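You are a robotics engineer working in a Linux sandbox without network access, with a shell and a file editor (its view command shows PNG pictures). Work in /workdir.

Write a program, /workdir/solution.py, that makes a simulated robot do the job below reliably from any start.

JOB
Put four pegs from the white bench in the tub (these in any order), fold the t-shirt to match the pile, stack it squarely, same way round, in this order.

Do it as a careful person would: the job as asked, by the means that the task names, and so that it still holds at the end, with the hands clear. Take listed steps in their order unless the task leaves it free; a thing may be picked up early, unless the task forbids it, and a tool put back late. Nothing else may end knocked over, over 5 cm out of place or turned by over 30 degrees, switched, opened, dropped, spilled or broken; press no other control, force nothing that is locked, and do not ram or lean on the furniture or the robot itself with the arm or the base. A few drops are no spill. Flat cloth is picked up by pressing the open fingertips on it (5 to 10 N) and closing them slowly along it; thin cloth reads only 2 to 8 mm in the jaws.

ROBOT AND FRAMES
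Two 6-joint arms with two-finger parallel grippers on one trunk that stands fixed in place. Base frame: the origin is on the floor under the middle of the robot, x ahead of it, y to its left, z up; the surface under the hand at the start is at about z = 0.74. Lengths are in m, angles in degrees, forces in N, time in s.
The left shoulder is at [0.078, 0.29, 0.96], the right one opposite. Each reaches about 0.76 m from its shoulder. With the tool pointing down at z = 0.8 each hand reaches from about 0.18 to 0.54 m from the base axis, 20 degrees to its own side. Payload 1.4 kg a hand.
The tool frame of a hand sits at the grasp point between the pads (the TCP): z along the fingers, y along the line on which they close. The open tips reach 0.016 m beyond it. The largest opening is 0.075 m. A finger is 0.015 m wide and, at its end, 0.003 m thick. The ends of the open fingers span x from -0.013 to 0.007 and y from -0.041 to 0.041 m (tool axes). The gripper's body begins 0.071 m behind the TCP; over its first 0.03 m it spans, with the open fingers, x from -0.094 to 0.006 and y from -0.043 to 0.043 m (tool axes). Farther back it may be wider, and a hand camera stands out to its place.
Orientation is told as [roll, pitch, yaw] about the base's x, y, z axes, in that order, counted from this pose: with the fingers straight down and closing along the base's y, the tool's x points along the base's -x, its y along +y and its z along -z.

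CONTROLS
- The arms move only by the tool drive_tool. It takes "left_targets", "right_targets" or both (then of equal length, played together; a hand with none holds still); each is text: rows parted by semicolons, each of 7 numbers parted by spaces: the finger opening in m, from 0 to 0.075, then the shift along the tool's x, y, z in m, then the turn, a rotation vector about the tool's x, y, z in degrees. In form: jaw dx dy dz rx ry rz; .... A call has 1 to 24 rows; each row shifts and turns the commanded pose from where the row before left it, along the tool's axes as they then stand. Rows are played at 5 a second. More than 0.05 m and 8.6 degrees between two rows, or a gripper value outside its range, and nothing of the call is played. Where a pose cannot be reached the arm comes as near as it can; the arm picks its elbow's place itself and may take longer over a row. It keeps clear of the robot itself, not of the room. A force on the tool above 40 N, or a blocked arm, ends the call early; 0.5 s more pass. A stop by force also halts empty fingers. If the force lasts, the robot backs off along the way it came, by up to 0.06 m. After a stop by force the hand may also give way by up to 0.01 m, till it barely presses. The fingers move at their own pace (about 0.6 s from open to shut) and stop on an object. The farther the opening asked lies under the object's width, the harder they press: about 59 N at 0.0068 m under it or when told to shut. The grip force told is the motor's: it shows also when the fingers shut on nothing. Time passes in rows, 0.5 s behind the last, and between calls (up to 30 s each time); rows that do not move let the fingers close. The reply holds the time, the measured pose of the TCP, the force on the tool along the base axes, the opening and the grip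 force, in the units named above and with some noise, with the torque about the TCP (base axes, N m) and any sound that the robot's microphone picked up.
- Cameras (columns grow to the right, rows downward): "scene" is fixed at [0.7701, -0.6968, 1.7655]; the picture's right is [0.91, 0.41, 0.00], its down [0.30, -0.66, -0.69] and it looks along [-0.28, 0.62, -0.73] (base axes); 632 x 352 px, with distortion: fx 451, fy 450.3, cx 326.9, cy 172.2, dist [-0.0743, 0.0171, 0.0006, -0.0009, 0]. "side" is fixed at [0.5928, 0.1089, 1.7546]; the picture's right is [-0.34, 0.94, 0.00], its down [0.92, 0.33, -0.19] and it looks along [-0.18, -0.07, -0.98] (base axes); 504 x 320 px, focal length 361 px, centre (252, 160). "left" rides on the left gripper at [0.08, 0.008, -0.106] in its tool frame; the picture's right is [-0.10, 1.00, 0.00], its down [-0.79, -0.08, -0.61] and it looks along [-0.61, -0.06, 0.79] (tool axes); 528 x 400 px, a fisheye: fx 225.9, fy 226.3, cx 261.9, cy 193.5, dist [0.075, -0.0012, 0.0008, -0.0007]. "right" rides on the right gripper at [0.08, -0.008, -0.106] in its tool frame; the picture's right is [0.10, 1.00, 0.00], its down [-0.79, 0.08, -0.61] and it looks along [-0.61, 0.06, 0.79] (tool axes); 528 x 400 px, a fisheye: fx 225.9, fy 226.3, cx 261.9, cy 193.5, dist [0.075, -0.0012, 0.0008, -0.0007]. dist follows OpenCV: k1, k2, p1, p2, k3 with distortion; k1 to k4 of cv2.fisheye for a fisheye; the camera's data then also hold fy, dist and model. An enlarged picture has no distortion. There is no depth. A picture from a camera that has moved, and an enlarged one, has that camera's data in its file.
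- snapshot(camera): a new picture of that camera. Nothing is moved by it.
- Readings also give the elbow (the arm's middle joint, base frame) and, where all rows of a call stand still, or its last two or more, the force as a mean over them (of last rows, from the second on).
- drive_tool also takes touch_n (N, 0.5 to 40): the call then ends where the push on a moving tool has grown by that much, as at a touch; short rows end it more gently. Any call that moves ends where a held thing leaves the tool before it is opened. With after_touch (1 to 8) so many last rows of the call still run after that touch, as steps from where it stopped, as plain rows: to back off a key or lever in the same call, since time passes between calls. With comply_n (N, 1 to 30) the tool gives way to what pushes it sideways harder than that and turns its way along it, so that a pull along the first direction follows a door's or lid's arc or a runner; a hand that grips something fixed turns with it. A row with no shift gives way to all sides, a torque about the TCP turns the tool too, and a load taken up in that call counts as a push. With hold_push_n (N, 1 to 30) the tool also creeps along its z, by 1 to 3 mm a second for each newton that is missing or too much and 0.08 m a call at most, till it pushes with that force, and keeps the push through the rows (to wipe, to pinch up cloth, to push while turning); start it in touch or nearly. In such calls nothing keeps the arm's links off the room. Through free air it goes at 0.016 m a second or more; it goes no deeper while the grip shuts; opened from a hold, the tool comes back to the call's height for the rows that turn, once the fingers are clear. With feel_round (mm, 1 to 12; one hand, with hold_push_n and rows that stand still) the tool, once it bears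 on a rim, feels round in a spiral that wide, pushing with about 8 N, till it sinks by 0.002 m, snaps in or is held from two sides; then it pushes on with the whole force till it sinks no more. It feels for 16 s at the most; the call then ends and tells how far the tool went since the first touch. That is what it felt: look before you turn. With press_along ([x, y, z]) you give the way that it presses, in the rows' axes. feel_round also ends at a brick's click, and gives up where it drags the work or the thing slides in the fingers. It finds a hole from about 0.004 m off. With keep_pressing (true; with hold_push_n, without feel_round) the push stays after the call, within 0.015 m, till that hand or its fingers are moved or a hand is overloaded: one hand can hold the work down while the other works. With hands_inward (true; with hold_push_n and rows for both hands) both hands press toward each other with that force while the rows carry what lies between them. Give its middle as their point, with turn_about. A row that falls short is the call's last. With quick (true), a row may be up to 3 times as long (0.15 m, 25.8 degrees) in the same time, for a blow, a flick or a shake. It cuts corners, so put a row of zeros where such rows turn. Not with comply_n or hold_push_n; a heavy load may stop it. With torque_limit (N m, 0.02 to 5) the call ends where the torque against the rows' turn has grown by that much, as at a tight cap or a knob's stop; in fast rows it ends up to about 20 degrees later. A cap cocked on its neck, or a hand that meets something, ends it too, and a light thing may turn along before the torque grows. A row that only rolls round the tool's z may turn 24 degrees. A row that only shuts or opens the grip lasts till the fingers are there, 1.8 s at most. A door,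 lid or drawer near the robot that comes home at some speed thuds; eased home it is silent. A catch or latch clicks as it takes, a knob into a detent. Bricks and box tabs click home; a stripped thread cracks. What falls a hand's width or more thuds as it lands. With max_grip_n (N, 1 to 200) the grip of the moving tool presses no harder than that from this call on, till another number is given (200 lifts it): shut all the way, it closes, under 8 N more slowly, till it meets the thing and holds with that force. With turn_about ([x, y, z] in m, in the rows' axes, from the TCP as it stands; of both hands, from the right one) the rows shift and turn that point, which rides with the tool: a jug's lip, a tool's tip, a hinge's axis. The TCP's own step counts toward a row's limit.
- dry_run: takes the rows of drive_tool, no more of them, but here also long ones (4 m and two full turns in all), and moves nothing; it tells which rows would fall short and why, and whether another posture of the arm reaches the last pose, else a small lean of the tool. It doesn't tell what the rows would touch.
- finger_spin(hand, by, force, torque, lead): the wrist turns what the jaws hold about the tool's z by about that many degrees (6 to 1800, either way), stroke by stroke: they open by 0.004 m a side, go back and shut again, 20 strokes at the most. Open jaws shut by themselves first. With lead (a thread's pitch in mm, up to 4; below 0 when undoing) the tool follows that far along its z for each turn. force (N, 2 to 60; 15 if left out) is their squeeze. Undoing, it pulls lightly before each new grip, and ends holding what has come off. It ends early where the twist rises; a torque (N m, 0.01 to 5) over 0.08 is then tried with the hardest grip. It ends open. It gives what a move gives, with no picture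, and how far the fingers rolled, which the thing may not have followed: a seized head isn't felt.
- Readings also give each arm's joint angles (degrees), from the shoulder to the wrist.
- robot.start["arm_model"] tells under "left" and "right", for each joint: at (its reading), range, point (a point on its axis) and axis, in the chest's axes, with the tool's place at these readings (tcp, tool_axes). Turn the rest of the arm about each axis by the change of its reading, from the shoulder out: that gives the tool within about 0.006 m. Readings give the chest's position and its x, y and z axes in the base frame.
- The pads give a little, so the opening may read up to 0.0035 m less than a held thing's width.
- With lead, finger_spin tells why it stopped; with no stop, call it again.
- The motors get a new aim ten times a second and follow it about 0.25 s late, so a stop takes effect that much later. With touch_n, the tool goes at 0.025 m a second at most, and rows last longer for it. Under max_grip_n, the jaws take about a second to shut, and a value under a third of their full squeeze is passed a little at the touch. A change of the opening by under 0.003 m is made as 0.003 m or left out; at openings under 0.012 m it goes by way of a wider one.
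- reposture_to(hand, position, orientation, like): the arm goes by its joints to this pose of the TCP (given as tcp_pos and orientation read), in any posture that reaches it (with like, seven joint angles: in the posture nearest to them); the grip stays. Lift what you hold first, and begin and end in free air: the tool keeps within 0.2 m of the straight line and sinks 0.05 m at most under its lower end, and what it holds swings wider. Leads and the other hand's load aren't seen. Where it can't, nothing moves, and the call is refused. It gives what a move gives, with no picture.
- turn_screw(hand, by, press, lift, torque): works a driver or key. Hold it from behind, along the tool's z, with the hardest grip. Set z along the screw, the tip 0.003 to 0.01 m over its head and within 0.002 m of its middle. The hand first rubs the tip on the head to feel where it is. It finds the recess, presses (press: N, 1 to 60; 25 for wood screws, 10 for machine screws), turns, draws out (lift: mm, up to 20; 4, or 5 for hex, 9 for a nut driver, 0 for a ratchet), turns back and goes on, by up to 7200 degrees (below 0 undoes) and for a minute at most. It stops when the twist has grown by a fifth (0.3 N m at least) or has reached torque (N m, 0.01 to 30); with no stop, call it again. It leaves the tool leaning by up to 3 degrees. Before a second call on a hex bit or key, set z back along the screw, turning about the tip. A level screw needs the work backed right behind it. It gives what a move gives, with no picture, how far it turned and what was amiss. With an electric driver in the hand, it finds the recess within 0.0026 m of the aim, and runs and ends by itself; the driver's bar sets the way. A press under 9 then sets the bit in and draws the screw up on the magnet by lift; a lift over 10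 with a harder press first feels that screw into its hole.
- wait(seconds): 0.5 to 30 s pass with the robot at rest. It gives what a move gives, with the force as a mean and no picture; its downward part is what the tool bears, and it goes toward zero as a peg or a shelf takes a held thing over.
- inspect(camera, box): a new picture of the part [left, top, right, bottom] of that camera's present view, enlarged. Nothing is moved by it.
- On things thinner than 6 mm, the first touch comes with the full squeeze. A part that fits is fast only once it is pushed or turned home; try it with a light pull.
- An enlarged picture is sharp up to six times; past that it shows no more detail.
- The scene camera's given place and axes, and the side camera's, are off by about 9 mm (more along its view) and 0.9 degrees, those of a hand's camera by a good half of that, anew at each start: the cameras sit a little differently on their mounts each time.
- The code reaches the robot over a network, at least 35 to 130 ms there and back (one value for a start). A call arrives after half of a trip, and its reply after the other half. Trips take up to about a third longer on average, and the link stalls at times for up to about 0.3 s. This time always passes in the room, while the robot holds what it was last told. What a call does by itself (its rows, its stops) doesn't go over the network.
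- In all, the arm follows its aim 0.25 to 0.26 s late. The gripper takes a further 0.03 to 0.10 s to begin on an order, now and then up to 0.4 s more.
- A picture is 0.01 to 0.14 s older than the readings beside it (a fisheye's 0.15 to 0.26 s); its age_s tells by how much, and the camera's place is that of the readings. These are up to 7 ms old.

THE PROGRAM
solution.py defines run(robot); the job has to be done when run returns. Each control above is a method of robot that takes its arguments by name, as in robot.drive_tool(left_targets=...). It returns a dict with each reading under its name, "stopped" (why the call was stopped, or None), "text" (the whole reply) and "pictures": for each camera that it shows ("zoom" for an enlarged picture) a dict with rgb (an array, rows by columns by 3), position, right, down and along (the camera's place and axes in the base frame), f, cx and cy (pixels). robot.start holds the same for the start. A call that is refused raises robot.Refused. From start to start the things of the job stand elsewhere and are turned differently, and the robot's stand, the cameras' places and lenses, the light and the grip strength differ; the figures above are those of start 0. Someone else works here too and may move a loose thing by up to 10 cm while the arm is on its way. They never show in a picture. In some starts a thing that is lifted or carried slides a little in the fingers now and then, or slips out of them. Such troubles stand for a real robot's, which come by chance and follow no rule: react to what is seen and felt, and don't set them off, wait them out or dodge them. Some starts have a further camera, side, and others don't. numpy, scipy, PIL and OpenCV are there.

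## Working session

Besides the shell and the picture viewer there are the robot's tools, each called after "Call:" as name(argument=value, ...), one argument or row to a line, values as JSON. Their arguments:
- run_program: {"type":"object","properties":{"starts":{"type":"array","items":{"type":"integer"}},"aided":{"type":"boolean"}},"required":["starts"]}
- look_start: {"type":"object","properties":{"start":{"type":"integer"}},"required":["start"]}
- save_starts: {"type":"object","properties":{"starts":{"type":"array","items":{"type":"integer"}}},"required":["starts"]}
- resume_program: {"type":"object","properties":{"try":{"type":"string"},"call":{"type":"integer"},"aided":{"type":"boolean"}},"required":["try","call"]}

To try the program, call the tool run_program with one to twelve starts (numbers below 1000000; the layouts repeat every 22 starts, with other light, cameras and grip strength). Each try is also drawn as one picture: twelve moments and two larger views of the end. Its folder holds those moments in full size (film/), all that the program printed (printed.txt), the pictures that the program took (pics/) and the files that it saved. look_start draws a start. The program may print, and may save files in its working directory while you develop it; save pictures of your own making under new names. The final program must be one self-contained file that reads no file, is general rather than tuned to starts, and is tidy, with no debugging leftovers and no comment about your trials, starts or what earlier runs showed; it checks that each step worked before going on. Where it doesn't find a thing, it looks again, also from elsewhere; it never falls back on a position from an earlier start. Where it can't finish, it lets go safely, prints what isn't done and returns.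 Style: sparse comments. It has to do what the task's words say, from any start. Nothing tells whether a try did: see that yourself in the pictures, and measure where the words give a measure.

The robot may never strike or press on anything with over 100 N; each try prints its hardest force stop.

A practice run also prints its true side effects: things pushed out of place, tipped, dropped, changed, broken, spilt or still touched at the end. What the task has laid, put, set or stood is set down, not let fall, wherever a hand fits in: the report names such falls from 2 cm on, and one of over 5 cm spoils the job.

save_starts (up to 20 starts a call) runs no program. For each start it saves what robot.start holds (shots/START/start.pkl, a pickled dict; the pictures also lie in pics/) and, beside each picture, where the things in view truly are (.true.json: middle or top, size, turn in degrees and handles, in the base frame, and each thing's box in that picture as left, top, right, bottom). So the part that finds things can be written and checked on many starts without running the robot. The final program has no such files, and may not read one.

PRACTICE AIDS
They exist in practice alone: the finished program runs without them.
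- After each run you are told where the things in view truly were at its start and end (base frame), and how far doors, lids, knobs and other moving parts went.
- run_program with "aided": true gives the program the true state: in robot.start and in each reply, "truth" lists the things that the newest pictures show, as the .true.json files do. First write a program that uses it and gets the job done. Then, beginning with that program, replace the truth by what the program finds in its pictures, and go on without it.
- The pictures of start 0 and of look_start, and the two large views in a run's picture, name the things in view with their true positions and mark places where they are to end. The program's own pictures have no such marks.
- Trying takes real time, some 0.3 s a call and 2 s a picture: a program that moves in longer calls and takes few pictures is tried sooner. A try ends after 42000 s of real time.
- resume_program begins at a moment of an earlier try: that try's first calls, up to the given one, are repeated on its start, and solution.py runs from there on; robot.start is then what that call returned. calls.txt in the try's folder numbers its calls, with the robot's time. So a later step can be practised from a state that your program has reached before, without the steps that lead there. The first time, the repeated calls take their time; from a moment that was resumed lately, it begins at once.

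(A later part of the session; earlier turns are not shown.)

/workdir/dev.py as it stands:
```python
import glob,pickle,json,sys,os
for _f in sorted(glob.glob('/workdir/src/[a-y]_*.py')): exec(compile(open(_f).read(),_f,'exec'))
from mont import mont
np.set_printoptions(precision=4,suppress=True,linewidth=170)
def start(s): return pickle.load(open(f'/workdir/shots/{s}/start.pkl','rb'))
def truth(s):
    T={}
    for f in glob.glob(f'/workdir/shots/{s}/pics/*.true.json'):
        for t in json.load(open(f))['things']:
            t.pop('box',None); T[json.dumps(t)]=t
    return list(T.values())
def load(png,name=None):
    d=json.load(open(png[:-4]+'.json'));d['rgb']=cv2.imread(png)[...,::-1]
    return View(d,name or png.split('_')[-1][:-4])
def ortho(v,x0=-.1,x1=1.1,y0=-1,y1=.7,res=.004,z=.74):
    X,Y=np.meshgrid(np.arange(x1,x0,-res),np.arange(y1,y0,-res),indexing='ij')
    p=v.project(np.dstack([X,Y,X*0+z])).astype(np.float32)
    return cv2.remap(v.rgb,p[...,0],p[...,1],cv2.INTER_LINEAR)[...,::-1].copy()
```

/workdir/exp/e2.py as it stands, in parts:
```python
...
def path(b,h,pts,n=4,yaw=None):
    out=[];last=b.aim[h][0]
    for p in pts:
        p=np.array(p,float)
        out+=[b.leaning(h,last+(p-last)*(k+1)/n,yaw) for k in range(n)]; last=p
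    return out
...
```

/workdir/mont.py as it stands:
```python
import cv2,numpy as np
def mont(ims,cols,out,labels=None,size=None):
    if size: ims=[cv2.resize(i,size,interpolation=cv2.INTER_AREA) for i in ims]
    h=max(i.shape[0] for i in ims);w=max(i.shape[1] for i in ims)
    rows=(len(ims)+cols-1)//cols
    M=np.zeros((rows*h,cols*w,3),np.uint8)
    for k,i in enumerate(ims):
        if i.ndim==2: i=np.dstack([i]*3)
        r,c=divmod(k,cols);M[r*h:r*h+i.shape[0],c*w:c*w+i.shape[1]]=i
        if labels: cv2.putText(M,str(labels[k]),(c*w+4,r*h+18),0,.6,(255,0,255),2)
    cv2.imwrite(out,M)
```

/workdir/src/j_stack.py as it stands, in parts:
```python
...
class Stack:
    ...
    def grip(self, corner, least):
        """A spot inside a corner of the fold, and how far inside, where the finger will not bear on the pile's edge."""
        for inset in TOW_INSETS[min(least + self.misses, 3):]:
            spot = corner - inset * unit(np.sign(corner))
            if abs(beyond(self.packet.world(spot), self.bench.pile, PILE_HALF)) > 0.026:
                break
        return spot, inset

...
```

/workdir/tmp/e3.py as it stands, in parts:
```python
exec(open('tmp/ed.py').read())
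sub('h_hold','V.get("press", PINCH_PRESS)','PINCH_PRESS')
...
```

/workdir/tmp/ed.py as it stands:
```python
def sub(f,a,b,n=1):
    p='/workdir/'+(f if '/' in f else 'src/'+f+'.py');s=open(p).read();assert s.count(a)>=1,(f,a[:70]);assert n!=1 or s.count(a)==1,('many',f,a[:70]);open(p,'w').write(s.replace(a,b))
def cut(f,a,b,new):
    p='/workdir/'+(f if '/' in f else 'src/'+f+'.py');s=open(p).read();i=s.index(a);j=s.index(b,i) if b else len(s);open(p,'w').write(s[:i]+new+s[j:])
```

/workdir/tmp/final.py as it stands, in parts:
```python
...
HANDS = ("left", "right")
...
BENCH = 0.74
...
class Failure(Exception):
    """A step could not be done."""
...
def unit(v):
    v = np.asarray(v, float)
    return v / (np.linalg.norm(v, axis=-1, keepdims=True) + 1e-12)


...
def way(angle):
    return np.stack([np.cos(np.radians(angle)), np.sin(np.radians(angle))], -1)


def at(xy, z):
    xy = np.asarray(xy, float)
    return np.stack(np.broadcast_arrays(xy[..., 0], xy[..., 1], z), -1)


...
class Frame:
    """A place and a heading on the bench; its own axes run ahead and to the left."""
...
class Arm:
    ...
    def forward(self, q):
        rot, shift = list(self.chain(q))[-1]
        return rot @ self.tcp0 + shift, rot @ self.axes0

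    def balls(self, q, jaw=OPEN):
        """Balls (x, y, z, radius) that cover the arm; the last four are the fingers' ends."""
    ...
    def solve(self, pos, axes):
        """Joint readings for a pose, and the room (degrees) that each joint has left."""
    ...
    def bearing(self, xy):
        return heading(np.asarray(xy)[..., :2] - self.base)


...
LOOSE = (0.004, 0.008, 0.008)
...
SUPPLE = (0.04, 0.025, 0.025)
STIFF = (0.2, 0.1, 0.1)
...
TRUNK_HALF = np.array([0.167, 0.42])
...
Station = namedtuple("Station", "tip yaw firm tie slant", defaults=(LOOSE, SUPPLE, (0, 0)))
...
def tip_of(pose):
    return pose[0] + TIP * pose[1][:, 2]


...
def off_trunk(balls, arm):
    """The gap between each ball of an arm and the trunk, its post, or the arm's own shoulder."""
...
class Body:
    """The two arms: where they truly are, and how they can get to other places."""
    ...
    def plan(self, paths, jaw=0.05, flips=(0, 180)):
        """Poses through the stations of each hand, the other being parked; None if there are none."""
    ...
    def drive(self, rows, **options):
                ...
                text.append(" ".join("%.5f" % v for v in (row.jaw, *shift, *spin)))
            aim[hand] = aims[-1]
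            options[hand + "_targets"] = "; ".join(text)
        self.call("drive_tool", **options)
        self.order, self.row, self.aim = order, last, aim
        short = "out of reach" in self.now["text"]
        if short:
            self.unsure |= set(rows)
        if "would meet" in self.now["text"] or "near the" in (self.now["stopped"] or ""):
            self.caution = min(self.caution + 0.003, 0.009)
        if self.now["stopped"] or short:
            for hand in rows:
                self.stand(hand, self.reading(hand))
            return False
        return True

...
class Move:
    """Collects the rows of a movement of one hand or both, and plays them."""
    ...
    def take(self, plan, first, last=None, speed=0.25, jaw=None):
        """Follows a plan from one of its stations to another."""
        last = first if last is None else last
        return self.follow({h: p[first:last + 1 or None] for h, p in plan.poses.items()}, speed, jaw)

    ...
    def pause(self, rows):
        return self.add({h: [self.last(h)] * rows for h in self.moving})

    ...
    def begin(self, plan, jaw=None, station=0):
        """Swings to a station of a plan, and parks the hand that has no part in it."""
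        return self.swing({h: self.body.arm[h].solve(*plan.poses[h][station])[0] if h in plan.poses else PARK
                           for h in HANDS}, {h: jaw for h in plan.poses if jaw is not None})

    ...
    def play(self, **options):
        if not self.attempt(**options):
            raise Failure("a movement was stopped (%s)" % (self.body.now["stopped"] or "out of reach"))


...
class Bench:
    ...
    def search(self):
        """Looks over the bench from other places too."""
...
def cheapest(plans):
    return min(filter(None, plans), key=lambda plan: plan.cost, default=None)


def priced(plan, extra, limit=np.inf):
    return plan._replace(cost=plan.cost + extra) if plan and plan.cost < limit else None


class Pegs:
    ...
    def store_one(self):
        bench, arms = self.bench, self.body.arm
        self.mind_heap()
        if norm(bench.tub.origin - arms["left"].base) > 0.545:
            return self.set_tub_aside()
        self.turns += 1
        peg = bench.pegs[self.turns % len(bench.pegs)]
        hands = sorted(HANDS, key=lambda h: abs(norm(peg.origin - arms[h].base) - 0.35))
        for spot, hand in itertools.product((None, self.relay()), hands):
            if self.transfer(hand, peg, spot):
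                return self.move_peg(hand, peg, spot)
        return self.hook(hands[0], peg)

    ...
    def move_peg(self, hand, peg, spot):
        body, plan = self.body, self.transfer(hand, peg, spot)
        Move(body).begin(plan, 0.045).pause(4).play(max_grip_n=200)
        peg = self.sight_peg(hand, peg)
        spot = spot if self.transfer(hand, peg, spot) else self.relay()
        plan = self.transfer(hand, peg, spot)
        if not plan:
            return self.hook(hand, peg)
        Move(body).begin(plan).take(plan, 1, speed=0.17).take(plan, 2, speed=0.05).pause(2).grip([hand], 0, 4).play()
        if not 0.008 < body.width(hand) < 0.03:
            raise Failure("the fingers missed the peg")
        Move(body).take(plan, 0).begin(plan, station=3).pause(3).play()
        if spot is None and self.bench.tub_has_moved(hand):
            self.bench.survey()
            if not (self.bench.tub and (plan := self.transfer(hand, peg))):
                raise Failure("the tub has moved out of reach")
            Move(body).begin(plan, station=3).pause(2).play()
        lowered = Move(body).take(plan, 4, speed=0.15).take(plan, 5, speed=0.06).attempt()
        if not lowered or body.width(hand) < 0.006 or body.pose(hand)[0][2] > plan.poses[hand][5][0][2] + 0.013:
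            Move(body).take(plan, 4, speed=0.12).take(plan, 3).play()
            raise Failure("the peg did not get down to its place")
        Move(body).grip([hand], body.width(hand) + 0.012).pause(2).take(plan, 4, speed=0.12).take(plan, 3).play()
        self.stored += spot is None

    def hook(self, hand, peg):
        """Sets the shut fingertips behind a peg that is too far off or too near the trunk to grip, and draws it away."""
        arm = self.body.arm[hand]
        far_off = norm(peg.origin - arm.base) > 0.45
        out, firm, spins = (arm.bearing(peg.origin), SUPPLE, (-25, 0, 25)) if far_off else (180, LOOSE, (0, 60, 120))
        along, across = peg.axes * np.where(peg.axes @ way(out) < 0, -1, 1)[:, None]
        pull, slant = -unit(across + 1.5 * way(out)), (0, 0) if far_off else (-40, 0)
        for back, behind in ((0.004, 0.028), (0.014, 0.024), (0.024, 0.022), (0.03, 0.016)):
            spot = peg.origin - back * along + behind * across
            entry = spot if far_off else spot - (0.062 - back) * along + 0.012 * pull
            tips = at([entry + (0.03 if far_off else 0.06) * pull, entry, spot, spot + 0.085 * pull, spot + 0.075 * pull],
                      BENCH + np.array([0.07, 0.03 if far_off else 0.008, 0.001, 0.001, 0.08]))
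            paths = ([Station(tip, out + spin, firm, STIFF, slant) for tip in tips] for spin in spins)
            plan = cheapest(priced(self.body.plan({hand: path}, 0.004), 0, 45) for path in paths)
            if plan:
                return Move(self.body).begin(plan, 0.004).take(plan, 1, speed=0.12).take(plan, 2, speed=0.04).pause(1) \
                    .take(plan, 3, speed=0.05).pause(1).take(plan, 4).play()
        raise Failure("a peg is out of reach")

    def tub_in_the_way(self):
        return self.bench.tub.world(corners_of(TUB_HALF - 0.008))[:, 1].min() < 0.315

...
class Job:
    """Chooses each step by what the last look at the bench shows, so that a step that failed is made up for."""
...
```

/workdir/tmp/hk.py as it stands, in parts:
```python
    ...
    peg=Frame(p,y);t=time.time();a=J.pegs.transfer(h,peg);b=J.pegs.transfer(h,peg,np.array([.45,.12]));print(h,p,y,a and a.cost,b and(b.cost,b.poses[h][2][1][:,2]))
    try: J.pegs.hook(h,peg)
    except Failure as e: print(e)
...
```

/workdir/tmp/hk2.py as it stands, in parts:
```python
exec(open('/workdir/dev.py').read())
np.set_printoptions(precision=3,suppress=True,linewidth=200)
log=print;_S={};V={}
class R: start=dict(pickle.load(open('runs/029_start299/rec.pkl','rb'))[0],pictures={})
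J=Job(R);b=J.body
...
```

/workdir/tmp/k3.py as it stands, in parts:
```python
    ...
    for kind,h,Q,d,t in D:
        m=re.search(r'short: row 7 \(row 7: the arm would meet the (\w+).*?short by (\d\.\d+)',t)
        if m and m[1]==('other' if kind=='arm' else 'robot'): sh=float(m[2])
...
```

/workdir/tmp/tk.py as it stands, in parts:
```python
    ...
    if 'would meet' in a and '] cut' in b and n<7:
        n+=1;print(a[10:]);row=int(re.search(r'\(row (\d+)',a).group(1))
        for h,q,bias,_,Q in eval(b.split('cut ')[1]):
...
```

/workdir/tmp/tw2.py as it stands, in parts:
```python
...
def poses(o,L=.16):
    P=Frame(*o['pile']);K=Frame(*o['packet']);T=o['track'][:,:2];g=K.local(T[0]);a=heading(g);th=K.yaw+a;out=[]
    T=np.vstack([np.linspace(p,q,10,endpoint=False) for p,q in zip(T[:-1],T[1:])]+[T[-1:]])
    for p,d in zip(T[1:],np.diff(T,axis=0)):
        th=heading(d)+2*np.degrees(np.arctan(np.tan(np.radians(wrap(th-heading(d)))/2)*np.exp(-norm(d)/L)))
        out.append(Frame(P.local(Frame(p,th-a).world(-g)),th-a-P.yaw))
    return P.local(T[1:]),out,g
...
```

```bash
cd /workdir; export OPENBLAS_NUM_THREADS=1; cat > tmp/hk3.py <<'E'
exec(open('/workdir/dev.py').read())
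import re
np.set_printoptions(precision=3,suppress=True,linewidth=220)
log=print;_S={};V={}
array=np.array
for f in sorted(glob.glob('runs/02[4-9]*/log.txt')):
    L=open(f).read().split('\n')
    J=None
    for i,l in enumerate(L):
        if 'would meet' in l and 'FAIL' not in l:
            c=next((x for x in L[i:i+3] if '] cut ' in x),None)
            if not c: continue
            try: D=eval(c[c.index('] cut ')+6:])
            except Exception as e: continue
            if J is None:
                class R: start=dict(pickle.load(open(os.path.dirname(f)+'/rec.pkl','rb'))[0],pictures={})
                J=Body(R)
            h=re.search(r'> (\w+) hand',l).group(1);row=int(re.search(r'row (\d+)',l).group(1))
            for d in D:
                if d[0]!=h or len(d)<5: continue
                a=J.model[h];q=np.array(d[4][row-1]);B=a.balls(q,.004);g=off_trunk(B,a);k=np.argsort(g)[:3]
                p,A=a.forward(q)
                print(f[5:-8],h,l[l.index('short by'):],q,'tip',tip_of((p,A)),'z',A[:,2],'x',A[:,0],[(int(i),round(float(g[i]),3)) for i in k],'cam',B[14,:3])
E
python3 - < tmp/hk3.py; cat exp/e9.py | head -70
```

```text
026_start120 left short by 0.005 m and 1.0 degrees) [ 71.   54.5  76.   29.3  86.9 -11.4] tip [ 0.224 -0.181  0.744] z [ 0.061 -0.344 -0.937] x [-0.112  0.931 -0.349] [(12, 0.015), (18, 0.018), (14, 0.019)] cam [ 0.206 -0.049  0.838]
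026_start123 left short by 0.015 m and 0.0 degrees) [  6.8  26.1 142.5  36.7  67.7  64.6] tip [0.176 0.179 0.771] z [-0.437 -0.33  -0.837] x [-0.339 -0.801  0.493] [(17, 0.015), (19, 0.015), (20, 0.027)] cam [0.203 0.15  0.929]
026_start123 left short by 0.013 m and 0.0 degrees) [  9.9  25.9 140.   40.8  72.3  69.9] tip [0.176 0.183 0.771] z [-0.474 -0.226 -0.851] x [-0.33  -0.851  0.409] [(19, 0.016), (17, 0.018), (20, 0.028)] cam [0.209 0.135 0.923]
026_start123 left short by 0.004 m and 5.0 degrees) [ 26.1  31.4 120.5  66.2  73.  -50.5] tip [0.181 0.218 0.812] z [-0.658 -0.003 -0.753] x [-0.25   0.944  0.215] [(22, 0.009), (21, 0.013), (20, 0.025)] cam [0.246 0.305 0.932]
026_start123 right short by 0.01 m and 1.0 degrees) [ 64.2  63.8  69.1  48.6  45.5 -16. ] tip [0.14  0.138 0.743] z [-0.639  0.288 -0.713] x [-0.243 -0.955 -0.168] [(17, -0.003), (15, 0.01), (14, 0.016)] cam [0.203 0.012 0.823]
026_start123 right short by 0.024 m and 0.0 degrees) [ 61.3  61.9  57.4  60.9  46.6 -18. ] tip [0.177 0.153 0.801] z [-0.604  0.328 -0.727] x [-0.26  -0.943 -0.209] [(21, 0.006), (22, 0.012), (19, 0.018)] cam [0.234 0.022 0.879]
026_start123 right short by 0.013 m and 2.0 degrees) [ 63.   63.   47.2  65.8  44.5 -10.8] tip [0.166 0.181 0.842] z [-0.613  0.367 -0.699] x [-0.324 -0.924 -0.202] [(21, -0.006), (22, -0.002), (19, 0.015)] cam [0.218 0.047 0.917]
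026_start123 right short by 0.014 m and 2.0 degrees) [ 62.8  62.4  48.6  65.2  44.1 -10.9] tip [0.166 0.179 0.841] z [-0.618  0.369 -0.694] x [-0.327 -0.924 -0.201] [(21, -0.007), (22, -0.002), (19, 0.014)] cam [0.219 0.045 0.916]
026_start123 right short by 0.017 m and 2.0 degrees) [ 62.8  62.4  48.6  65.2  44.1 -10.9] tip [0.166 0.179 0.841] z [-0.618  0.369 -0.694] x [-0.327 -0.924 -0.201] [(21, -0.007), (22, -0.002), (19, 0.014)] cam [0.219 0.045 0.916]
026_start123 right short by 0.016 m and 2.0 degrees) [ 62.9  63.2  46.9  66.3  44.4 -11. ] tip [0.166 0.18  0.841] z [-0.616  0.365 -0.698] x [-0.324 -0.925 -0.198] [(21, -0.006), (22, -0.002), (19, 0.015)] cam [0.219 0.047 0.917]
026_start123 right short by 0.015 m and 2.0 degrees) [ 63.   63.   47.2  65.8  44.5 -10.8] tip [0.166 0.181 0.842] z [-0.613  0.367 -0.699] x [-0.324 -0.924 -0.202] [(21, -0.006), (22, -0.002), (19, 0.015)] cam [0.218 0.047 0.917]
026_start123 right short by 0.014 m and 2.0 degrees) [ 63.   63.   47.2  65.8  44.5 -10.8] tip [0.166 0.181 0.842] z [-0.613  0.367 -0.699] x [-0.324 -0.924 -0.202] [(21, -0.006), (22, -0.002), (19, 0.015)] cam [0.218 0.047 0.917]
026_start123 right short by 0.014 m and 2.0 degrees) [ 62.8  62.4  48.6  65.2  44.1 -10.9] tip [0.166 0.179 0.841] z [-0.618  0.369 -0.694] x [-0.327 -0.924 -0.201] [(21, -0.007), (22, -0.002), (19, 0.014)] cam [0.219 0.045 0.916]
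026_start123 right short by 0.011 m and 2.0 degrees) [ 63.   63.   47.2  65.8  44.5 -10.8] tip [0.166 0.181 0.842] z [-0.613  0.367 -0.699] x [-0.324 -0.924 -0.202] [(21, -0.006), (22, -0.002), (19, 0.015)] cam [0.218 0.047 0.917]
026_start123 right short by 0.015 m and 2.0 degrees) [ 63.   63.   47.2  65.8  44.5 -10.8] tip [0.166 0.181 0.842] z [-0.613  0.367 -0.699] x [-0.324 -0.924 -0.202] [(21, -0.006), (22, -0.002), (19, 0.015)] cam [0.218 0.047 0.917]
027_start224 left short by 0.022 m and 1.0 degrees) [ 71.9  59.9  59.2  22.7 114.9  31.6] tip [ 0.305 -0.269  0.807] z [ 0.574 -0.402 -0.713] x [-0.617  0.359 -0.7  ] [(14, -0.016), (4, 0.027), (13, 0.031)] cam [ 0.171 -0.182  0.838]
027_start225 left short by 0.043 m and 2.0 degrees) [ 72.   60.6  65.6  12.6 112.3  27.7] tip [ 0.299 -0.273  0.779] z [ 0.549 -0.462 -0.696] x [-0.579  0.39  -0.716] [(14, -0.015), (4, 0.028), (13, 0.029)] cam [ 0.172 -0.175  0.807]
027_start229 left short by 0.005 m and 1.0 degrees) [ 14.6   3.6 159.4  -4.7  97.6  62.1] tip [0.291 0.225 0.758] z [ 0.388  0.036 -0.921] x [-0.6   -0.749 -0.282] [(14, -0.003), (13, 0.041), (12, 0.064)] cam [0.184 0.151 0.855]
028_start35 left short by 0.004 m and 0.0 degrees) [ -6.6  34.1 140.8  34.7  72.6  48.3] tip [0.176 0.227 0.747] z [-0.434 -0.351 -0.83 ] x [-0.383 -0.762  0.523] [(17, 0.017), (19, 0.034), (14, 0.036)] cam [0.199 0.204 0.906]
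029_start299 left short by 0.008 m and 0.0 degrees) [ 22.2  42.6 126.9  53.   77.  -57.3] tip [0.159 0.254 0.749] z [-0.694  0.04  -0.718] x [-0.177  0.958  0.225] [(18, 0.02), (20, 0.029), (16, 0.034)] cam [0.236 0.337 0.866]
029_start307 left short by 0.006 m and 1.0 degrees) [ 21.5   4.4 164.9 -13.9 105.9  75.4] tip [0.29  0.219 0.752] z [ 0.473  0.108 -0.875] x [-0.452 -0.822 -0.346] [(14, -0.002), (13, 0.034), (12, 0.044)] cam [0.185 0.129 0.837]
029_start318 left short by 0.005 m and 1.0 degrees) [ 62.9  55.5  77.2  41.   82.8 110.6] tip [ 0.232 -0.175  0.741] z [-0.062 -0.154 -0.986] x [-0.673 -0.723  0.155] [(14, 0.009), (13, 0.036), (17, 0.047)] cam [ 0.178 -0.221  0.887]
V={}
def rows_for(b,h,Q):
    pos,axes=b.model[h].forward(Q);lp,la=b.order[h];T=[]
    for p,a in zip(pos,axes):
        T.append(" ".join("%.5f"%v for v in(.042,*(la.T@(p-lp)),*turn_of(la.T@a))));lp,la=p,a
    return "; ".join(T)
def sample(b,h,g,n,lo,hi):
    arm=b.model[h];tip=g.uniform(lo,hi,(n,3));tip[::2,2]=g.uniform(.735,.8,len(tip[::2]));out=arm.bearing(tip)
    ax=facing(out+g.uniform(-105,105,n),g.uniform(-15,65,n),out+g.normal(0,40,n));pos=tip-TIP*ax[...,2];q,room=arm.solve(pos,ax);ok=room.min(1)>5
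    return q[ok],pos[ok],ax[ok],arm.balls(q[ok],.042)
def probes(b,robot,g,N):
    D=[];room=Room();room.wall=9;S={h:sample(b,h,g,14000,[.22,-.33,.74],[.7,.33,1.3]) for h in HANDS}
    for h in HANDS: ok=room.clearance(S[h][3],0)[:,:-4].min(1)>.02;S[h]=[x[ok] for x in S[h]]
    I=[g.integers(len(S[h][0]),size=30000) for h in HANDS];A,B=S['left'][3][I[0]],S['right'][3][I[1]];gap=apart(A,B).min(1);seen={};s=np.linspace(0,1,7)[1:,None]
    for k in np.flatnonzero((gap>.045)&(gap<.07)):
        G=norm(A[k][:,None,:3]-B[k][:,:3])-A[k][:,None,3]-B[k][:,3];i,j=np.unravel_index(G.argmin(),G.shape)
        if seen.get((i,j),0)>(8 if max(i,j)<15 else 1): continue
        h=HANDS[g.integers(2)];n=HANDS.index(h);d=unit(SIGN[h]*unit(B[k][j,:3]-A[k][i,:3])+g.normal(0,.15,3))*.09;Q={x:S[x][0][I[m][k]] for m,x in enumerate(HANDS)}
        q,r=b.model[h].solve(S[h][1][I[n][k]]+d,S[h][2][I[n][k]]);W={x:PARK+(Q[x]-PARK)*s for x in HANDS}
        if r.min()<3 or apart(*[b.model[x].balls(W[x],.042) for x in HANDS]).min()<.04 or room.clearance(b.model[h].balls(q),0)[:-8].min()<0: continue
        seen[i,j]=seen.get((i,j),0)+1
        try: t=robot.dry_run(**{x+'_targets':rows_for(b,x,np.vstack([W[x],q if x==h else Q[x]])) for x in HANDS})['text']
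        except robot.Refused as e: t='REF '+str(e)
        D.append(('arm',h,Q,d,t))
        if len(D)>=N: break
    for h in HANDS:
        q0,pos,ax,A=sample(b,h,g,9000,[.13,-.45,.74],[.36,.45,1.05]);C=Room();C.wall=9;A2=A+[0,0,1,0];C.boxes={k:(f,hf,lo+1,hi+1) for k,(f,hf,lo,hi) in C.boxes.items()};c=C.clearance(A2,0);seen={};cnt=0
        for k in np.flatnonzero((c.min(1)>.025)&(c.min(1)<.045)):
            i=c[k].argmin();d=unit(-unit([C.clearance(A2[k]+np.r_[e*.001,0],0)[i]-c[k,i] for e in np.eye(3)])+g.normal(0,.1,3))*.08
            q,r=b.model[h].solve(pos[k]+d,ax[k]);W=PARK+(q0[k]-PARK)*s;BW=b.model[h].balls(W,.042)
            if seen.get(i,0)>N//30 or r.min()<2 or C.clearance(BW+[0,0,1,0],0).min()<.02 or apart(BW,b.model[OTHER[h]].balls(PARK)).min()<.04: continue
            seen[i]=seen.get(i,0)+1;cnt+=1
            try: t=robot.dry_run(**{h+'_targets':rows_for(b,h,np.vstack([W,q]))})['text']
            except robot.Refused as e: t='REF '+str(e)
            D.append(('body',h,{h:q0[k]},d,t))
            if cnt>=N//6: break
    return D
def run(robot):
    robot=Spy(robot); b=Body(robot); B=Bench(b); B.get_bearings();g=np.random.default_rng(int(abs(robot.start['left_tcp_pos'][1])*1e5))
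    R=[]
    for h in HANDS:
        spots=Grid((.24,-.6),(.72,.36),.01).xy.reshape(-1,2)
        gap=np.min([B.edge.local(spots)[:,0]+.03,cKDTree(B.grid.xy[B.shirt]).query(spots)[0]-.08,distance_to(spots,B.tub,TUB_HALF),distance_to(spots,B.pile,PILE_HALF)]+[distance_to(spots,p,PEG_HALF) for p in B.find_pegs()],0)
        spots=spots[gap>.06];rr=norm(spots-b.arm[h].base)
        for r in(.22,.32,.45,.55,.63):
            for k in np.argsort(abs(rr-r)+g.uniform(0,.02,len(rr)))[:5]:
                yaw=b.arm[h].bearing(spots[k])+g.uniform(-40,40);dp=.004+.012*rr[k]**2*8
                p=b.plan({h:[Station(at(spots[k],BENCH+u),yaw,LOOSE,RIGID) for u in(.12,.018,-dp/2,-dp)]},.02)
                if p and p.cost<20:
                    for m in[lambda:Move(b).begin(p,.02).take(p,1,speed=.15),lambda:Move(b).take(p,2,speed=.04),lambda:Move(b).take(p,3,speed=.04),lambda:Move(b).take(p,0,speed=.15)]:
                        m().pause(3).attempt();R.append((h,b.order[h],{k:v for k,v in b.now.items() if k not in('pictures','truth')}))
                    break
    b.park();pickle.dump((_S['model'],[b.arm[h].bias for h in HANDS],R),open('press.pkl','wb'))
    if 'BOT' in globals(): robot.r.dry_run=lambda **k:{'text':''}
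    D=probes(b,robot,g,600);pickle.dump((_S['model'],D),open('dry.pkl','wb'));log(len(D))
```

```bash
cd /workdir; export OPENBLAS_NUM_THREADS=1; cat > tmp/hk4.py <<'E'
exec(open('/workdir/dev.py').read())
import time
np.set_printoptions(precision=3,suppress=True,linewidth=200)
log=print;_S={};V={}
class R: start=dict(pickle.load(open('runs/029_start299/rec.pkl','rb'))[0],pictures={})
J=Job(R);B=J.bench;B.tub=Frame((.48,.26),15);b=J.body
for p,y in(((.172,.21),77),((.165,.206),79),((.16,.1),90),((.17,.2),10)):
  peg=Frame(p,y);print(p,y)
  for hand in HANDS:
    out,firm=180,LOOSE
    along, across = peg.axes * np.where(peg.axes @ way(out) < 0, -1, 1)[:, None]
    pull, slant = -unit(across + 1.5 * way(out)), (-40, 0)
    for back, behind in ((0.004, 0.028), (0.014, 0.024), (0.024, 0.022), (0.03, 0.016)):
        spot = peg.origin - back * along + behind * across
        entry = spot - (0.062 - back) * along + 0.012 * pull
        tips = at([entry + 0.06 * pull, entry, spot, spot + 0.085 * pull, spot + 0.075 * pull],BENCH + np.array([0.07, 0.008, 0.001, 0.001, 0.08]))
        for spin in (0,60,120):
            pl=b.plan({hand:[Station(tip, out + spin, firm, STIFF, slant) for tip in tips]},.07)
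            if pl:
                A=pl.poses[hand][2][1];q=b.arm[hand].solve(*pl.poses[hand][2])[0]
                print('  ',hand,back,spin,spot,round(pl.cost,2),'z',A[:,2],'x',A[:,0],'gap',off_trunk(b.arm[hand].balls(q,.075),b.arm[hand]).min().round(3),'bench',(lambda B:(B[:-4,2]-B[:-4,3]).min().round(3))(b.arm[hand].balls(q,.004)))
E
python3 - < tmp/hk4.py
```

```text
(0.172, 0.21) 77
   left 0.004 0 [0.146 0.22 ] 1.39 z [-0.53  -0.04  -0.847] x [-0.836 -0.143  0.53 ] gap 0.004 bench 0.745
   left 0.014 0 [0.152 0.229] 0.28 z [-0.508 -0.014 -0.861] x [-0.852 -0.137  0.505] gap 0.007 bench 0.748
   left 0.024 0 [0.156 0.238] 0.1 z [-0.496 -0.022 -0.868] x [-0.859 -0.134  0.494] gap 0.009 bench 0.749
   left 0.024 120 [0.156 0.238] 0.25 z [-0.508 -0.211 -0.835] x [-0.824  0.404  0.398] gap 0.007 bench 0.749
   left 0.03 0 [0.163 0.243] 0.06 z [-0.472  0.058 -0.88 ] x [-0.869  0.14   0.475] gap 0.013 bench 0.752
   left 0.03 120 [0.163 0.243] 0.15 z [-0.516 -0.149 -0.843] x [-0.774  0.503  0.385] gap 0.009 bench 0.751
   right 0.014 60 [0.152 0.229] 4.28 z [-0.464  0.26  -0.847] x [-0.794  0.301  0.528] gap 0.003 bench 0.745
   right 0.024 60 [0.156 0.238] 3.29 z [-0.448  0.277 -0.85 ] x [-0.791  0.321  0.521] gap 0.005 bench 0.745
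   right 0.03 0 [0.163 0.243] 1.67 z [-0.372  0.366 -0.853] x [-0.773  0.387  0.503] gap 0.004 bench 0.746
   right 0.03 60 [0.163 0.243] 1.93 z [-0.393  0.343 -0.853] x [-0.786  0.356  0.505] gap 0.006 bench 0.746
(0.165, 0.206) 79
   left 0.014 0 [0.144 0.224] 1.97 z [-0.536  0.037 -0.843] x [-0.832  0.149  0.535] gap 0.003 bench 0.744
   left 0.024 0 [0.148 0.234] 0.76 z [-0.523 -0.019 -0.852] x [-0.845 -0.115  0.522] gap 0.005 bench 0.746
   left 0.03 0 [0.155 0.239] 0.14 z [-0.49  -0.022 -0.871] x [-0.859 -0.157  0.487] gap 0.007 bench 0.75
   left 0.03 120 [0.155 0.239] 0.28 z [-0.511 -0.215 -0.832] x [-0.823  0.4    0.403] gap 0.007 bench 0.749
   right 0.03 60 [0.155 0.239] 3.29 z [-0.454  0.266 -0.85 ] x [-0.794  0.313  0.522] gap 0.005 bench 0.745
(0.16, 0.1) 90
   left 0.03 60 [0.144 0.07 ] 2.5 z [-0.536 -0.036 -0.843] x [-0.829 -0.166  0.534] gap 0.003 bench 0.744
   left 0.03 120 [0.144 0.07 ] 2.5 z [-0.535  0.03  -0.844] x [-0.828  0.179  0.531] gap 0.003 bench 0.744
   right 0.03 0 [0.144 0.07 ] 2.04 z [-0.537 -0.005 -0.843] x [-0.837 -0.118  0.534] gap 0.003 bench 0.744
   right 0.03 60 [0.144 0.07 ] 2.54 z [-0.537  0.004 -0.843] x [-0.833 -0.159  0.53 ] gap 0.003 bench 0.744
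(0.17, 0.2) 10
   left 0.004 0 [0.169 0.228] 0.06 z [-0.449 -0.004 -0.893] x [-0.893 -0.03   0.449] gap 0.015 bench 0.755
   left 0.004 120 [0.169 0.228] 0.05 z [-0.579 -0.116 -0.807] x [-0.615  0.712  0.339] gap 0.009 bench 0.75
   left 0.014 0 [0.18  0.226] 0.08 z [-0.415  0.024 -0.909] x [-0.909 -0.051  0.414] gap 0.02 bench 0.759
   left 0.014 120 [0.18  0.226] 0.01 z [-0.592 -0.128 -0.796] x [-0.56   0.775  0.292] gap 0.017 bench 0.752
   left 0.024 0 [0.19  0.226] 0.09 z [-0.4    0.018 -0.916] x [-0.916 -0.023  0.4  ] gap 0.021 bench 0.761
   left 0.024 60 [0.19  0.226] 0.01 z [-0.595  0.107 -0.796] x [-0.533 -0.794  0.291] gap 0.023 bench 0.752
   left 0.024 120 [0.19  0.226] 0.01 z [-0.596 -0.112 -0.795] x [-0.536  0.792  0.29 ] gap 0.023 bench 0.752
   left 0.03 0 [0.197 0.221] 0.07 z [-0.421  0.02  -0.907] x [-0.907 -0.015  0.421] gap 0.021 bench 0.758
   left 0.03 60 [0.197 0.221] 0.01 z [-0.589  0.095 -0.803] x [-0.535 -0.79   0.299] gap 0.029 bench 0.752
   left 0.03 120 [0.197 0.221] 0.01 z [-0.593 -0.097 -0.8  ] x [-0.53   0.795  0.296] gap 0.028 bench 0.752
   right 0.004 0 [0.169 0.228] 0.31 z [-0.368  0.316 -0.875] x [-0.809  0.355  0.469] gap 0.008 bench 0.751
   right 0.004 60 [0.169 0.228] 0.68 z [-0.414  0.393 -0.821] x [-0.907 -0.104  0.407] gap 0.008 bench 0.747
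   right 0.014 0 [0.18  0.226] 0.17 z [-0.319  0.335 -0.887] x [-0.816  0.38   0.437] gap 0.012 bench 0.754
   right 0.014 60 [0.18  0.226] 0.44 z [-0.353  0.4   -0.846] x [-0.926 -0.02   0.377] gap 0.009 bench 0.752
   right 0.024 0 [0.19  0.226] 0.17 z [-0.291  0.345 -0.893] x [-0.843  0.349  0.409] gap 0.017 bench 0.756
   right 0.024 60 [0.19  0.226] 0.43 z [-0.322  0.392 -0.862] x [-0.936  0.005  0.352] gap 0.009 bench 0.755
   right 0.03 0 [0.197 0.221] 0.17 z [-0.294  0.338 -0.894] x [-0.853  0.33   0.406] gap 0.018 bench 0.756
   right 0.03 60 [0.197 0.221] 0.41 z [-0.327  0.383 -0.864] x [-0.937 -0.012  0.349] gap 0.009 bench 0.756
```

```bash
cd /workdir; export OPENBLAS_NUM_THREADS=1; python3 - <<'E'
exec(open('tmp/ed.py').read())
cut('f_pegs','    def hook(self, hand, peg):','    def tub_in_the_way','''    def hooking(self, hand, peg):
        """Plans for setting the shut fingertips behind a peg, as near its middle as may be, and drawing it away."""
        if far_off := peg.origin[0] > TRUNK_HALF[0] + 0.1:
            out, firm, spins, slant, price = self.body.arm[hand].bearing(peg.origin), SUPPLE, (-25, 0, 25), (0, 0), 1000
        else:
            out, firm, spins, slant, price = 180, LOOSE, (0, 60, 120), (-40, 0), 30
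        along, across = peg.axes * np.where(peg.axes @ way(out) < 0, -1, 1)[:, None]
        pull = -unit(across + 1.5 * way(out))
        for (back, behind), spin in itertools.product(((0.004, 0.028), (0.014, 0.024), (0.024, 0.022), (0.03, 0.016)), spins):
            spot = peg.origin - back * along + behind * across
            entry = spot if far_off else spot - (0.062 - back) * along + 0.012 * pull
            tips = at([entry + (0.03 if far_off else 0.06) * pull, entry, spot, spot + 0.085 * pull, spot + 0.075 * pull],
                      BENCH + np.array([0.07, 0.03 if far_off else 0.008, 0.001, 0.001, 0.08]))
            path = [Station(tip, out + spin, firm, STIFF, slant) for tip in tips]
            # Beside the trunk the gripper's full width counts, though the fingers are shut.
            yield priced(self.body.plan({hand: path}, 0.004 if far_off else 0.07), price * back, 45)

    def hook(self, peg):
        """Draws away a peg that is too far off or too near the trunk to grip."""
        plan = cheapest(plan for hand in HANDS for plan in self.hooking(hand, peg))
        if not plan:
            raise Failure("a peg is out of reach")
        log("hook", peg.origin, plan.cost, [(h, tip_of(p[2]), p[2][1][:, 2]) for h, p in plan.poses.items()])  #DEV
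        Move(self.body).begin(plan, 0.004).take(plan, 1, speed=0.12).take(plan, 2, speed=0.04).pause(1) \\
            .take(plan, 3, speed=0.05).pause(1).take(plan, 4).play()

''')
sub('f_pegs','self.hook(hands[0], peg)','self.hook(peg)')
sub('f_pegs','self.hook(hand, peg)','self.hook(peg)')
s=open('tmp/hk.py').read().replace('hook(h,peg)','hook(peg)');open('tmp/hk.py','w').write(s)
E
python3 - < tmp/hk.py
python3 - <<'E'
import cv2,numpy as np,glob
fs=['runs/027_start233/film/09_328s.png','runs/027_start234/film/09_376s.png','runs/027_start235/film/07_318s.png','runs/027_start239/film/09_314s.png']
for f in fs:
    a=cv2.imread(f);print(f,None if a is None else a.shape)
E
ls runs/029_start298 runs/029_start298/film runs/029_start300/film
```

```text
left (0.176, 0.206) 77 None (np.float64(14.961196985710009), array([-0.419, -0.338, -0.842]))
hook [0.176 0.206] 0.5211670429369575 [('left', array([0.156, 0.225, 0.741]), array([-0.49 , -0.031, -0.871]))]
   rows 33
   t 0.3
left (0.17, 0.1) 90 None None
hook [0.17 0.1 ] 1.0553816493280173 [('right', array([0.154, 0.07 , 0.741]), array([-0.499,  0.011, -0.866]))]
   rows 32
   t 0.5
left (0.17, 0.29) 100 None None
hook [0.17 0.29] 0.9384916418598634 [('left', array([0.153, 0.263, 0.741]), array([-0.507, -0.016, -0.862]))]
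   rows 32
   t 0.3
left (0.18, 0.2) 10 None (np.float64(1.7258041421942685), array([-0.137, -0.037, -0.99 ]))
hook [0.18 0.2 ] 0.13379389372742656 [('left', array([0.179, 0.228, 0.741]), array([-0.591, -0.129, -0.796]))]
   rows 35
   t 0.3
right (0.216, -0.087) 128 None (np.float64(1.2112143807652749), array([-0.208,  0.326, -0.922]))
hook [ 0.216 -0.087] 0.12977499537036277 [('right', array([ 0.196, -0.107,  0.741]), array([-0.582, -0.042, -0.812]))]
   rows 33
   t 0.3
right (0.18, -0.2) 60 None None
hook [ 0.18 -0.2 ] 0.19840089598317284 [('right', array([ 0.158, -0.183,  0.741]), array([-0.484, -0.015, -0.875]))]
   rows 34
   t 0.4
left (0.2, 0.206) 50 2.3353517604764433 (np.float64(0.3316096723797916), array([-0.167, -0.176, -0.97 ]))
hook [0.2   0.206] 0.13257452747489876 [('left', array([0.181, 0.227, 0.741]), array([-0.593, -0.125, -0.795]))]
   rows 35
   t 0.3
left (0.22, 0.206) 77 0.6223884354737809 (np.float64(0.5052103276806483), array([-0.05 , -0.107, -0.993]))
hook [0.22  0.206] 0.13051560936960963 [('left', array([0.194, 0.216, 0.741]), array([-0.595, -0.108, -0.796]))]
   rows 34
   t 0.3
left (0.24, 0.206) 77 0.06624506078851866 (np.float64(0.0017339872358159108), array([-0.005, -0.014, -1.   ]))
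hook [0.24  0.206] 0.12867896158375883 [('left', array([0.214, 0.216, 0.741]), array([-0.576, -0.057, -0.816]))]
   rows 35
   t 0.3
left (0.72, 0.2) 77 None (np.float64(23.322360756531005), array([ 0.629,  0.453, -0.631]))
hook [0.72 0.2 ] 11.475917158931566 [('left', array([0.746, 0.19 , 0.741]), array([ 0.748, -0.113, -0.654]))]
   rows 30
   t 0.2
runs/027_start233/film/09_328s.png (400, 640, 3)
runs/027_start234/film/09_376s.png (400, 640, 3)
runs/027_start235/film/07_318s.png (400, 640, 3)
runs/027_start239/film/09_314s.png (400, 640, 3)
runs/029_start298:
calls.txt
film
film.png
log.txt
pics
printed.txt
rec.pkl
solution.py
state.pkl
steps00.pkl
steps01.pkl
steps02.pkl
steps03.pkl
steps04.pkl
steps05.pkl
steps06.pkl
steps07.pkl
steps08.pkl
steps09.pkl
steps10.pkl
steps11.pkl
steps12.pkl
steps13.pkl
steps14.pkl
steps15.pkl

runs/029_start298/film:
00_0s.png
01_174s.png
02_406s.png
03_649s.png
04_734s.png
05_808s.png
06_922s.png
07_969s.png
08_1016s.png
09_1065s.png
10_1149s.png
11_1184s.png

runs/029_start300/film:
00_0s.png
01_192s.png
02_543s.png
03_742s.png
04_825s.png
05_896s.png
06_1036s.png
07_1083s.png
08_1161s.png
09_1218s.png
10_1312s.png
11_1379s.png
```

```bash
cd /workdir; python3 - <<'E'
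import cv2,numpy as np,glob
fs=['runs/027_start233/film/09_328s.png','runs/027_start234/film/09_376s.png','runs/027_start235/film/07_318s.png','runs/027_start239/film/09_314s.png']
A=[cv2.resize(cv2.imread(f),None,fx=1.4,fy=1.4,interpolation=cv2.INTER_CUBIC) for f in fs]
cv2.imwrite('v/a.png',np.vstack([np.hstack(A[:2]),np.hstack(A[2:])]))
E
cat src/h_hold.py; cat tmp/tw1.py tmp/tw2.py tmp/pw.py
```

```text
# ---------------------------------------------------------------- holding cloth

ARM_LENGTH = 0.732
PINCH_SWEEP = 0.018
PINCH_DEPTH = 0.002
PINCH_PRESS = 5.0
ONE_LAYER = 0.001
TWO_LAYERS = 0.002


class Miss(Failure):
    """A step failed before it had changed anything."""


def swivel(places):
    """How far the line between two hands is turned from straight across."""
    return wrap(heading(places[0] - places[1]) - 90) if len(places) > 1 else 0.0


def abreast(xy, z, span, turned=0.0):
    """Places for the two hands on either side of a point."""
    return at(np.asarray(xy) + np.outer([0.5, -0.5], span * way(90 + turned)), np.asarray(z, float))


def outstretched(body, y, z):
    """The farthest places ahead at which the two hands can hold cloth."""
    bases, (offset, height) = np.array([body.arm[h].base for h in HANDS]), body.arm["left"].shoulder
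    radius = offset + np.sqrt(ARM_LENGTH ** 2 - (z - height) ** 2)
    return at(np.c_[bases[:, 0] + np.sqrt(radius ** 2 - (y - bases[:, 1]) ** 2), y], z)


def arc(first, last, height, count=6):
    """A course over a bow of this height."""
    angles = np.linspace(0, np.pi, count + 1)[1:]
    return [first + (last - first) * (1 - np.cos(a)) / 2 + np.outer(height, UP) * np.sin(a) for a in angles]


def leaving(course, wipe=0.0):
    """Adds the way off the cloth; a level stroke first wipes the pinched edge flat."""
    step = at(wipe, 0.004) if np.any(wipe) else UP * 0.05
    return [*course, course[-1] + step, course[-1] + step + UP * 0.08]


class Hold:
    """A pinch on the cloth by one hand or both. Each step of a course has a place for each hand's fingertips."""

    def __init__(self, body, pinches, course, hands=HANDS, turns=0.0, firm=LEVEL, guide=LOOSE, floor=BENCH, inset=INSET):
        points, outward = (np.array(column, float) for column in zip(*pinches))
        jaw = inset + PINCH_SWEEP
        self.body, self.hands, self.jaw, self.twist, self.plan = body, hands, jaw, outward - 90 - swivel(points), None
        ahead = [(places, turned, guide, SUPPLE) for places, turned in zip(course, np.broadcast_to(turns, len(course)))]
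        for first, flips in ((-1, (0, 180)), (0, (0,))):
            closing = way(self.twist + 90 + swivel(points))
            spots = points + closing * jaw / 2 * np.clip(1.5 * (closing * way(outward)).sum(1, keepdims=True), -1, 1)
            steps = [(at(spots, floor + 0.11), 0, LOOSE, SUPPLE), (at(spots, floor + 0.026), 0, LOOSE, STIFF),
                     (at(spots, floor - PINCH_DEPTH), 0, firm, RIGID), (at(points, floor - PINCH_DEPTH), 0, LOOSE, RIGID)]
            plan = self.through(steps + ahead[first:], jaw, flips)
            if not plan:
                return
            self.twist = np.array([yaw_of(plan.poses[h][2]) for h in hands]) - swivel(points)
        self.approach, self.plan = (Plan(plan.cost, {h: plan.poses[h][part] for h in hands}) for part in np.s_[:4, 4:])

    def through(self, steps, jaw, flips=(0,)):
        return self.body.plan({h: [Station(places[i], self.twist[i] + swivel(places) + turned, firm, tie)
                                   for places, turned, firm, tie in steps] for i, h in enumerate(self.hands)}, jaw, flips)

    def onward(self, course):
        """A plan for a further course, from where the hands are."""
        present = np.array([yaw_of(self.body.row[h]) for h in self.hands]) - swivel(self.tips())
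        self.twist = present + np.clip(wrap(self.twist - present), -25, 25)
        plan = self.through([(places, 0, LOOSE, SUPPLE) for places in course], 0.03)
        if not plan:
            raise Failure("the hands cannot carry the cloth there")
        return plan

    def tips(self):
        return np.array([self.body.tip(h) for h in self.hands])

    def gripping(self, least=ONE_LAYER):
        return (np.array([self.body.width(h) for h in self.hands]) > least).all()

    def pinch(self, least=ONE_LAYER):
        """Presses the inner finger on the cloth, and sweeps the edge up against it with the outer one."""
        body, plan = self.body, self.approach
        move = Move(body).begin(plan, self.jaw).take(plan, 1, speed=0.25).take(plan, 2, speed=0.07)
        done = move.pause(1).press(self.hands, PINCH_PRESS + body.urge, 2).take(plan, 3, speed=0.028, jaw=0).attempt()
        log("pinched", self.tips().tolist(), [body.width(h) for h in self.hands], [body.force(h)[2] for h in self.hands])  #DEV
        held("pinch")  #DEV
        if not self.gripping():
            body.urge = min(body.urge + 1.5, 4.5)
        if not (done and self.gripping(least)):
            raise Miss("the fingers did not get hold of the cloth")

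    def lift(self):
        return Move(self.body).press(self.hands, 0)

    def release(self, move, plan):
        """Ends a movement by opening the fingers and leaving by the last two stations of its plan."""
        move.pause(1).grip(self.hands, 0.028, 2).pause(1).take(plan, -2, speed=0.14).take(plan, -1, speed=0.3).park().play()


def easiest(holds):
    holds = [hold for hold in holds if hold.plan]
    log("easiest", [hold.plan.cost for hold in holds])  #DEV
    if not holds:
        raise Miss("the hands cannot reach the cloth there")
    return min(holds, key=lambda hold: hold.plan.cost)
exec(open('/workdir/show.py').read().split("if __name__")[0])
np.set_printoptions(precision=3,suppress=True,linewidth=200)
OUT=[]
for d in sorted(glob.glob('runs/02[679]_start*')):
    S=steps(d);k=0
    for i,s in enumerate(S):
        if s['label']=='tow' and len(s['lines'][-1])>10:
            nxt=next((q for q in S[i+1:i+2] if q['label']=='lies'),None)
            if not nxt: continue
            k+=1;c=s['lines'][-2];P=Frame(*s['pile']);K=Frame(c.mean(0),heading(c[0]-c[1]))
            v=nxt['sights'][-1];R=.002
            X,Y=np.meshgrid(np.arange(.22,-.22,-R),np.arange(.21,-.21,-R),indexing='ij');p=v.project(at(P.world(np.dstack([X,Y])),.785)).astype(np.float32)
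            im=cv2.remap(v.rgb,p,None,cv2.INTER_CUBIC).astype(np.float32);im=cv2.GaussianBlur(im,(0,0),.6);im=im+1.3*(im-cv2.GaussianBlur(im,(0,0),5));g=np.median(im[(abs(X)<.1)&(abs(Y)<.1)][:,1])
            im=np.clip(im*165/g,0,255).astype(np.uint8)[...,::-1].copy()
            OUT.append(dict(name=d.split('start')[1]+'/%d'%k,pile=s['pile'],packet=(K.origin,K.yaw),track=s['lines'][-1][:-2],im=im))
pickle.dump(OUT,open('tmp/tows2.pkl','wb'));print(len(OUT))
exec(open('/workdir/dev.py').read())
np.set_printoptions(precision=3,suppress=True,linewidth=200)
OUT=pickle.load(open('tmp/tows2.pkl','rb'))
def poses(o,L=.16):
    P=Frame(*o['pile']);K=Frame(*o['packet']);T=o['track'][:,:2];g=K.local(T[0]);a=heading(g);th=K.yaw+a;out=[]
    T=np.vstack([np.linspace(p,q,10,endpoint=False) for p,q in zip(T[:-1],T[1:])]+[T[-1:]])
    for p,d in zip(T[1:],np.diff(T,axis=0)):
        th=heading(d)+2*np.degrees(np.arctan(np.tan(np.radians(wrap(th-heading(d)))/2)*np.exp(-norm(d)/L)))
        out.append(Frame(P.local(Frame(p,th-a).world(-g)),th-a-P.yaw))
    return P.local(T[1:]),out,g
if __name__=='__main__':
  ims=[];L=[];rows=[]
  for o in OUT:
    T,F,g=poses(o);e=np.argmax(beyond(T,Frame((0,0),0),PILE_HALF)<0);res=[]
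    for corner in (PILE_HALF,PILE_HALF*[-1,1],PILE_HALF*[1,-1]):
        q=np.array([f.local(corner) for f in F]);ins=(abs(q)<PILE_HALF).all(1);k=np.argmax(ins)
        res.append('%s'%q[k] if ins.any() else '-')
    rows.append((T[e][0],'%7s entry %s head %4d yaw %3d | FL %s NL %s'%(o['name'],T[e],heading(T[e+1]-T[e]),F[e].yaw,res[0],res[1])))
    im=o['im'].copy();px=lambda p:np.int32(([.22,.21]-np.array(p))[:,::-1]/.002)
    cv2.polylines(im,[px(corners_of(PILE_HALF))],True,(255,0,0));cv2.polylines(im,[px(T)],False,(0,0,255));ims.append((T[e][0],im,o['name']))
  for r in sorted(rows): print(r[1])
  ims.sort(key=lambda r:r[0]);mont([r[1] for r in ims],8,'v/a.png',[r[2] for r in ims])
exec(open('/workdir/show.py').read().split("if __name__")[0])
ims=[];L=[];R=.0016
def framed(v,f,z):
    X,Y=np.meshgrid(np.arange(.22,-.22,-R),np.arange(.21,-.21,-R),indexing='ij');p=v.project(at(f.world(np.dstack([X,Y])),z)).astype(np.float32)
    im=cv2.remap(v.rgb,p,None,cv2.INTER_CUBIC).astype(np.float32);im=cv2.GaussianBlur(im,(0,0),.7);im=im+1.3*(im-cv2.GaussianBlur(im,(0,0),5));g=np.median(im[(abs(X)<.1)&(abs(Y)<.1)][:,1])
    im=np.clip(im*165/g,0,255).astype(np.uint8)[...,::-1].copy()
    cv2.polylines(im,[np.int32(([.22,.21]-corners_of(PILE_HALF))[:,::-1]/R)],True,(255,0,0))
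    return im
for d in DIRS:
    S=steps(d);name=d.split('start')[-1];k=0;f0=None
    for i,s in enumerate(S):
        if s['label']=='packet':
            f0=f0 or Frame(*s['pile']);k=0;ims.append(framed(s['sights'][-2],f0,.775));L.append(name+' pile %d'%s['t'])
        if s['label']=='lies':
            k+=1
            if k<=N: ims.append(framed(s['sights'][-1],f0,.785));L.append(name+' lies %d'%k)
mont(ims,6,'/workdir/v/a.png',L)
```

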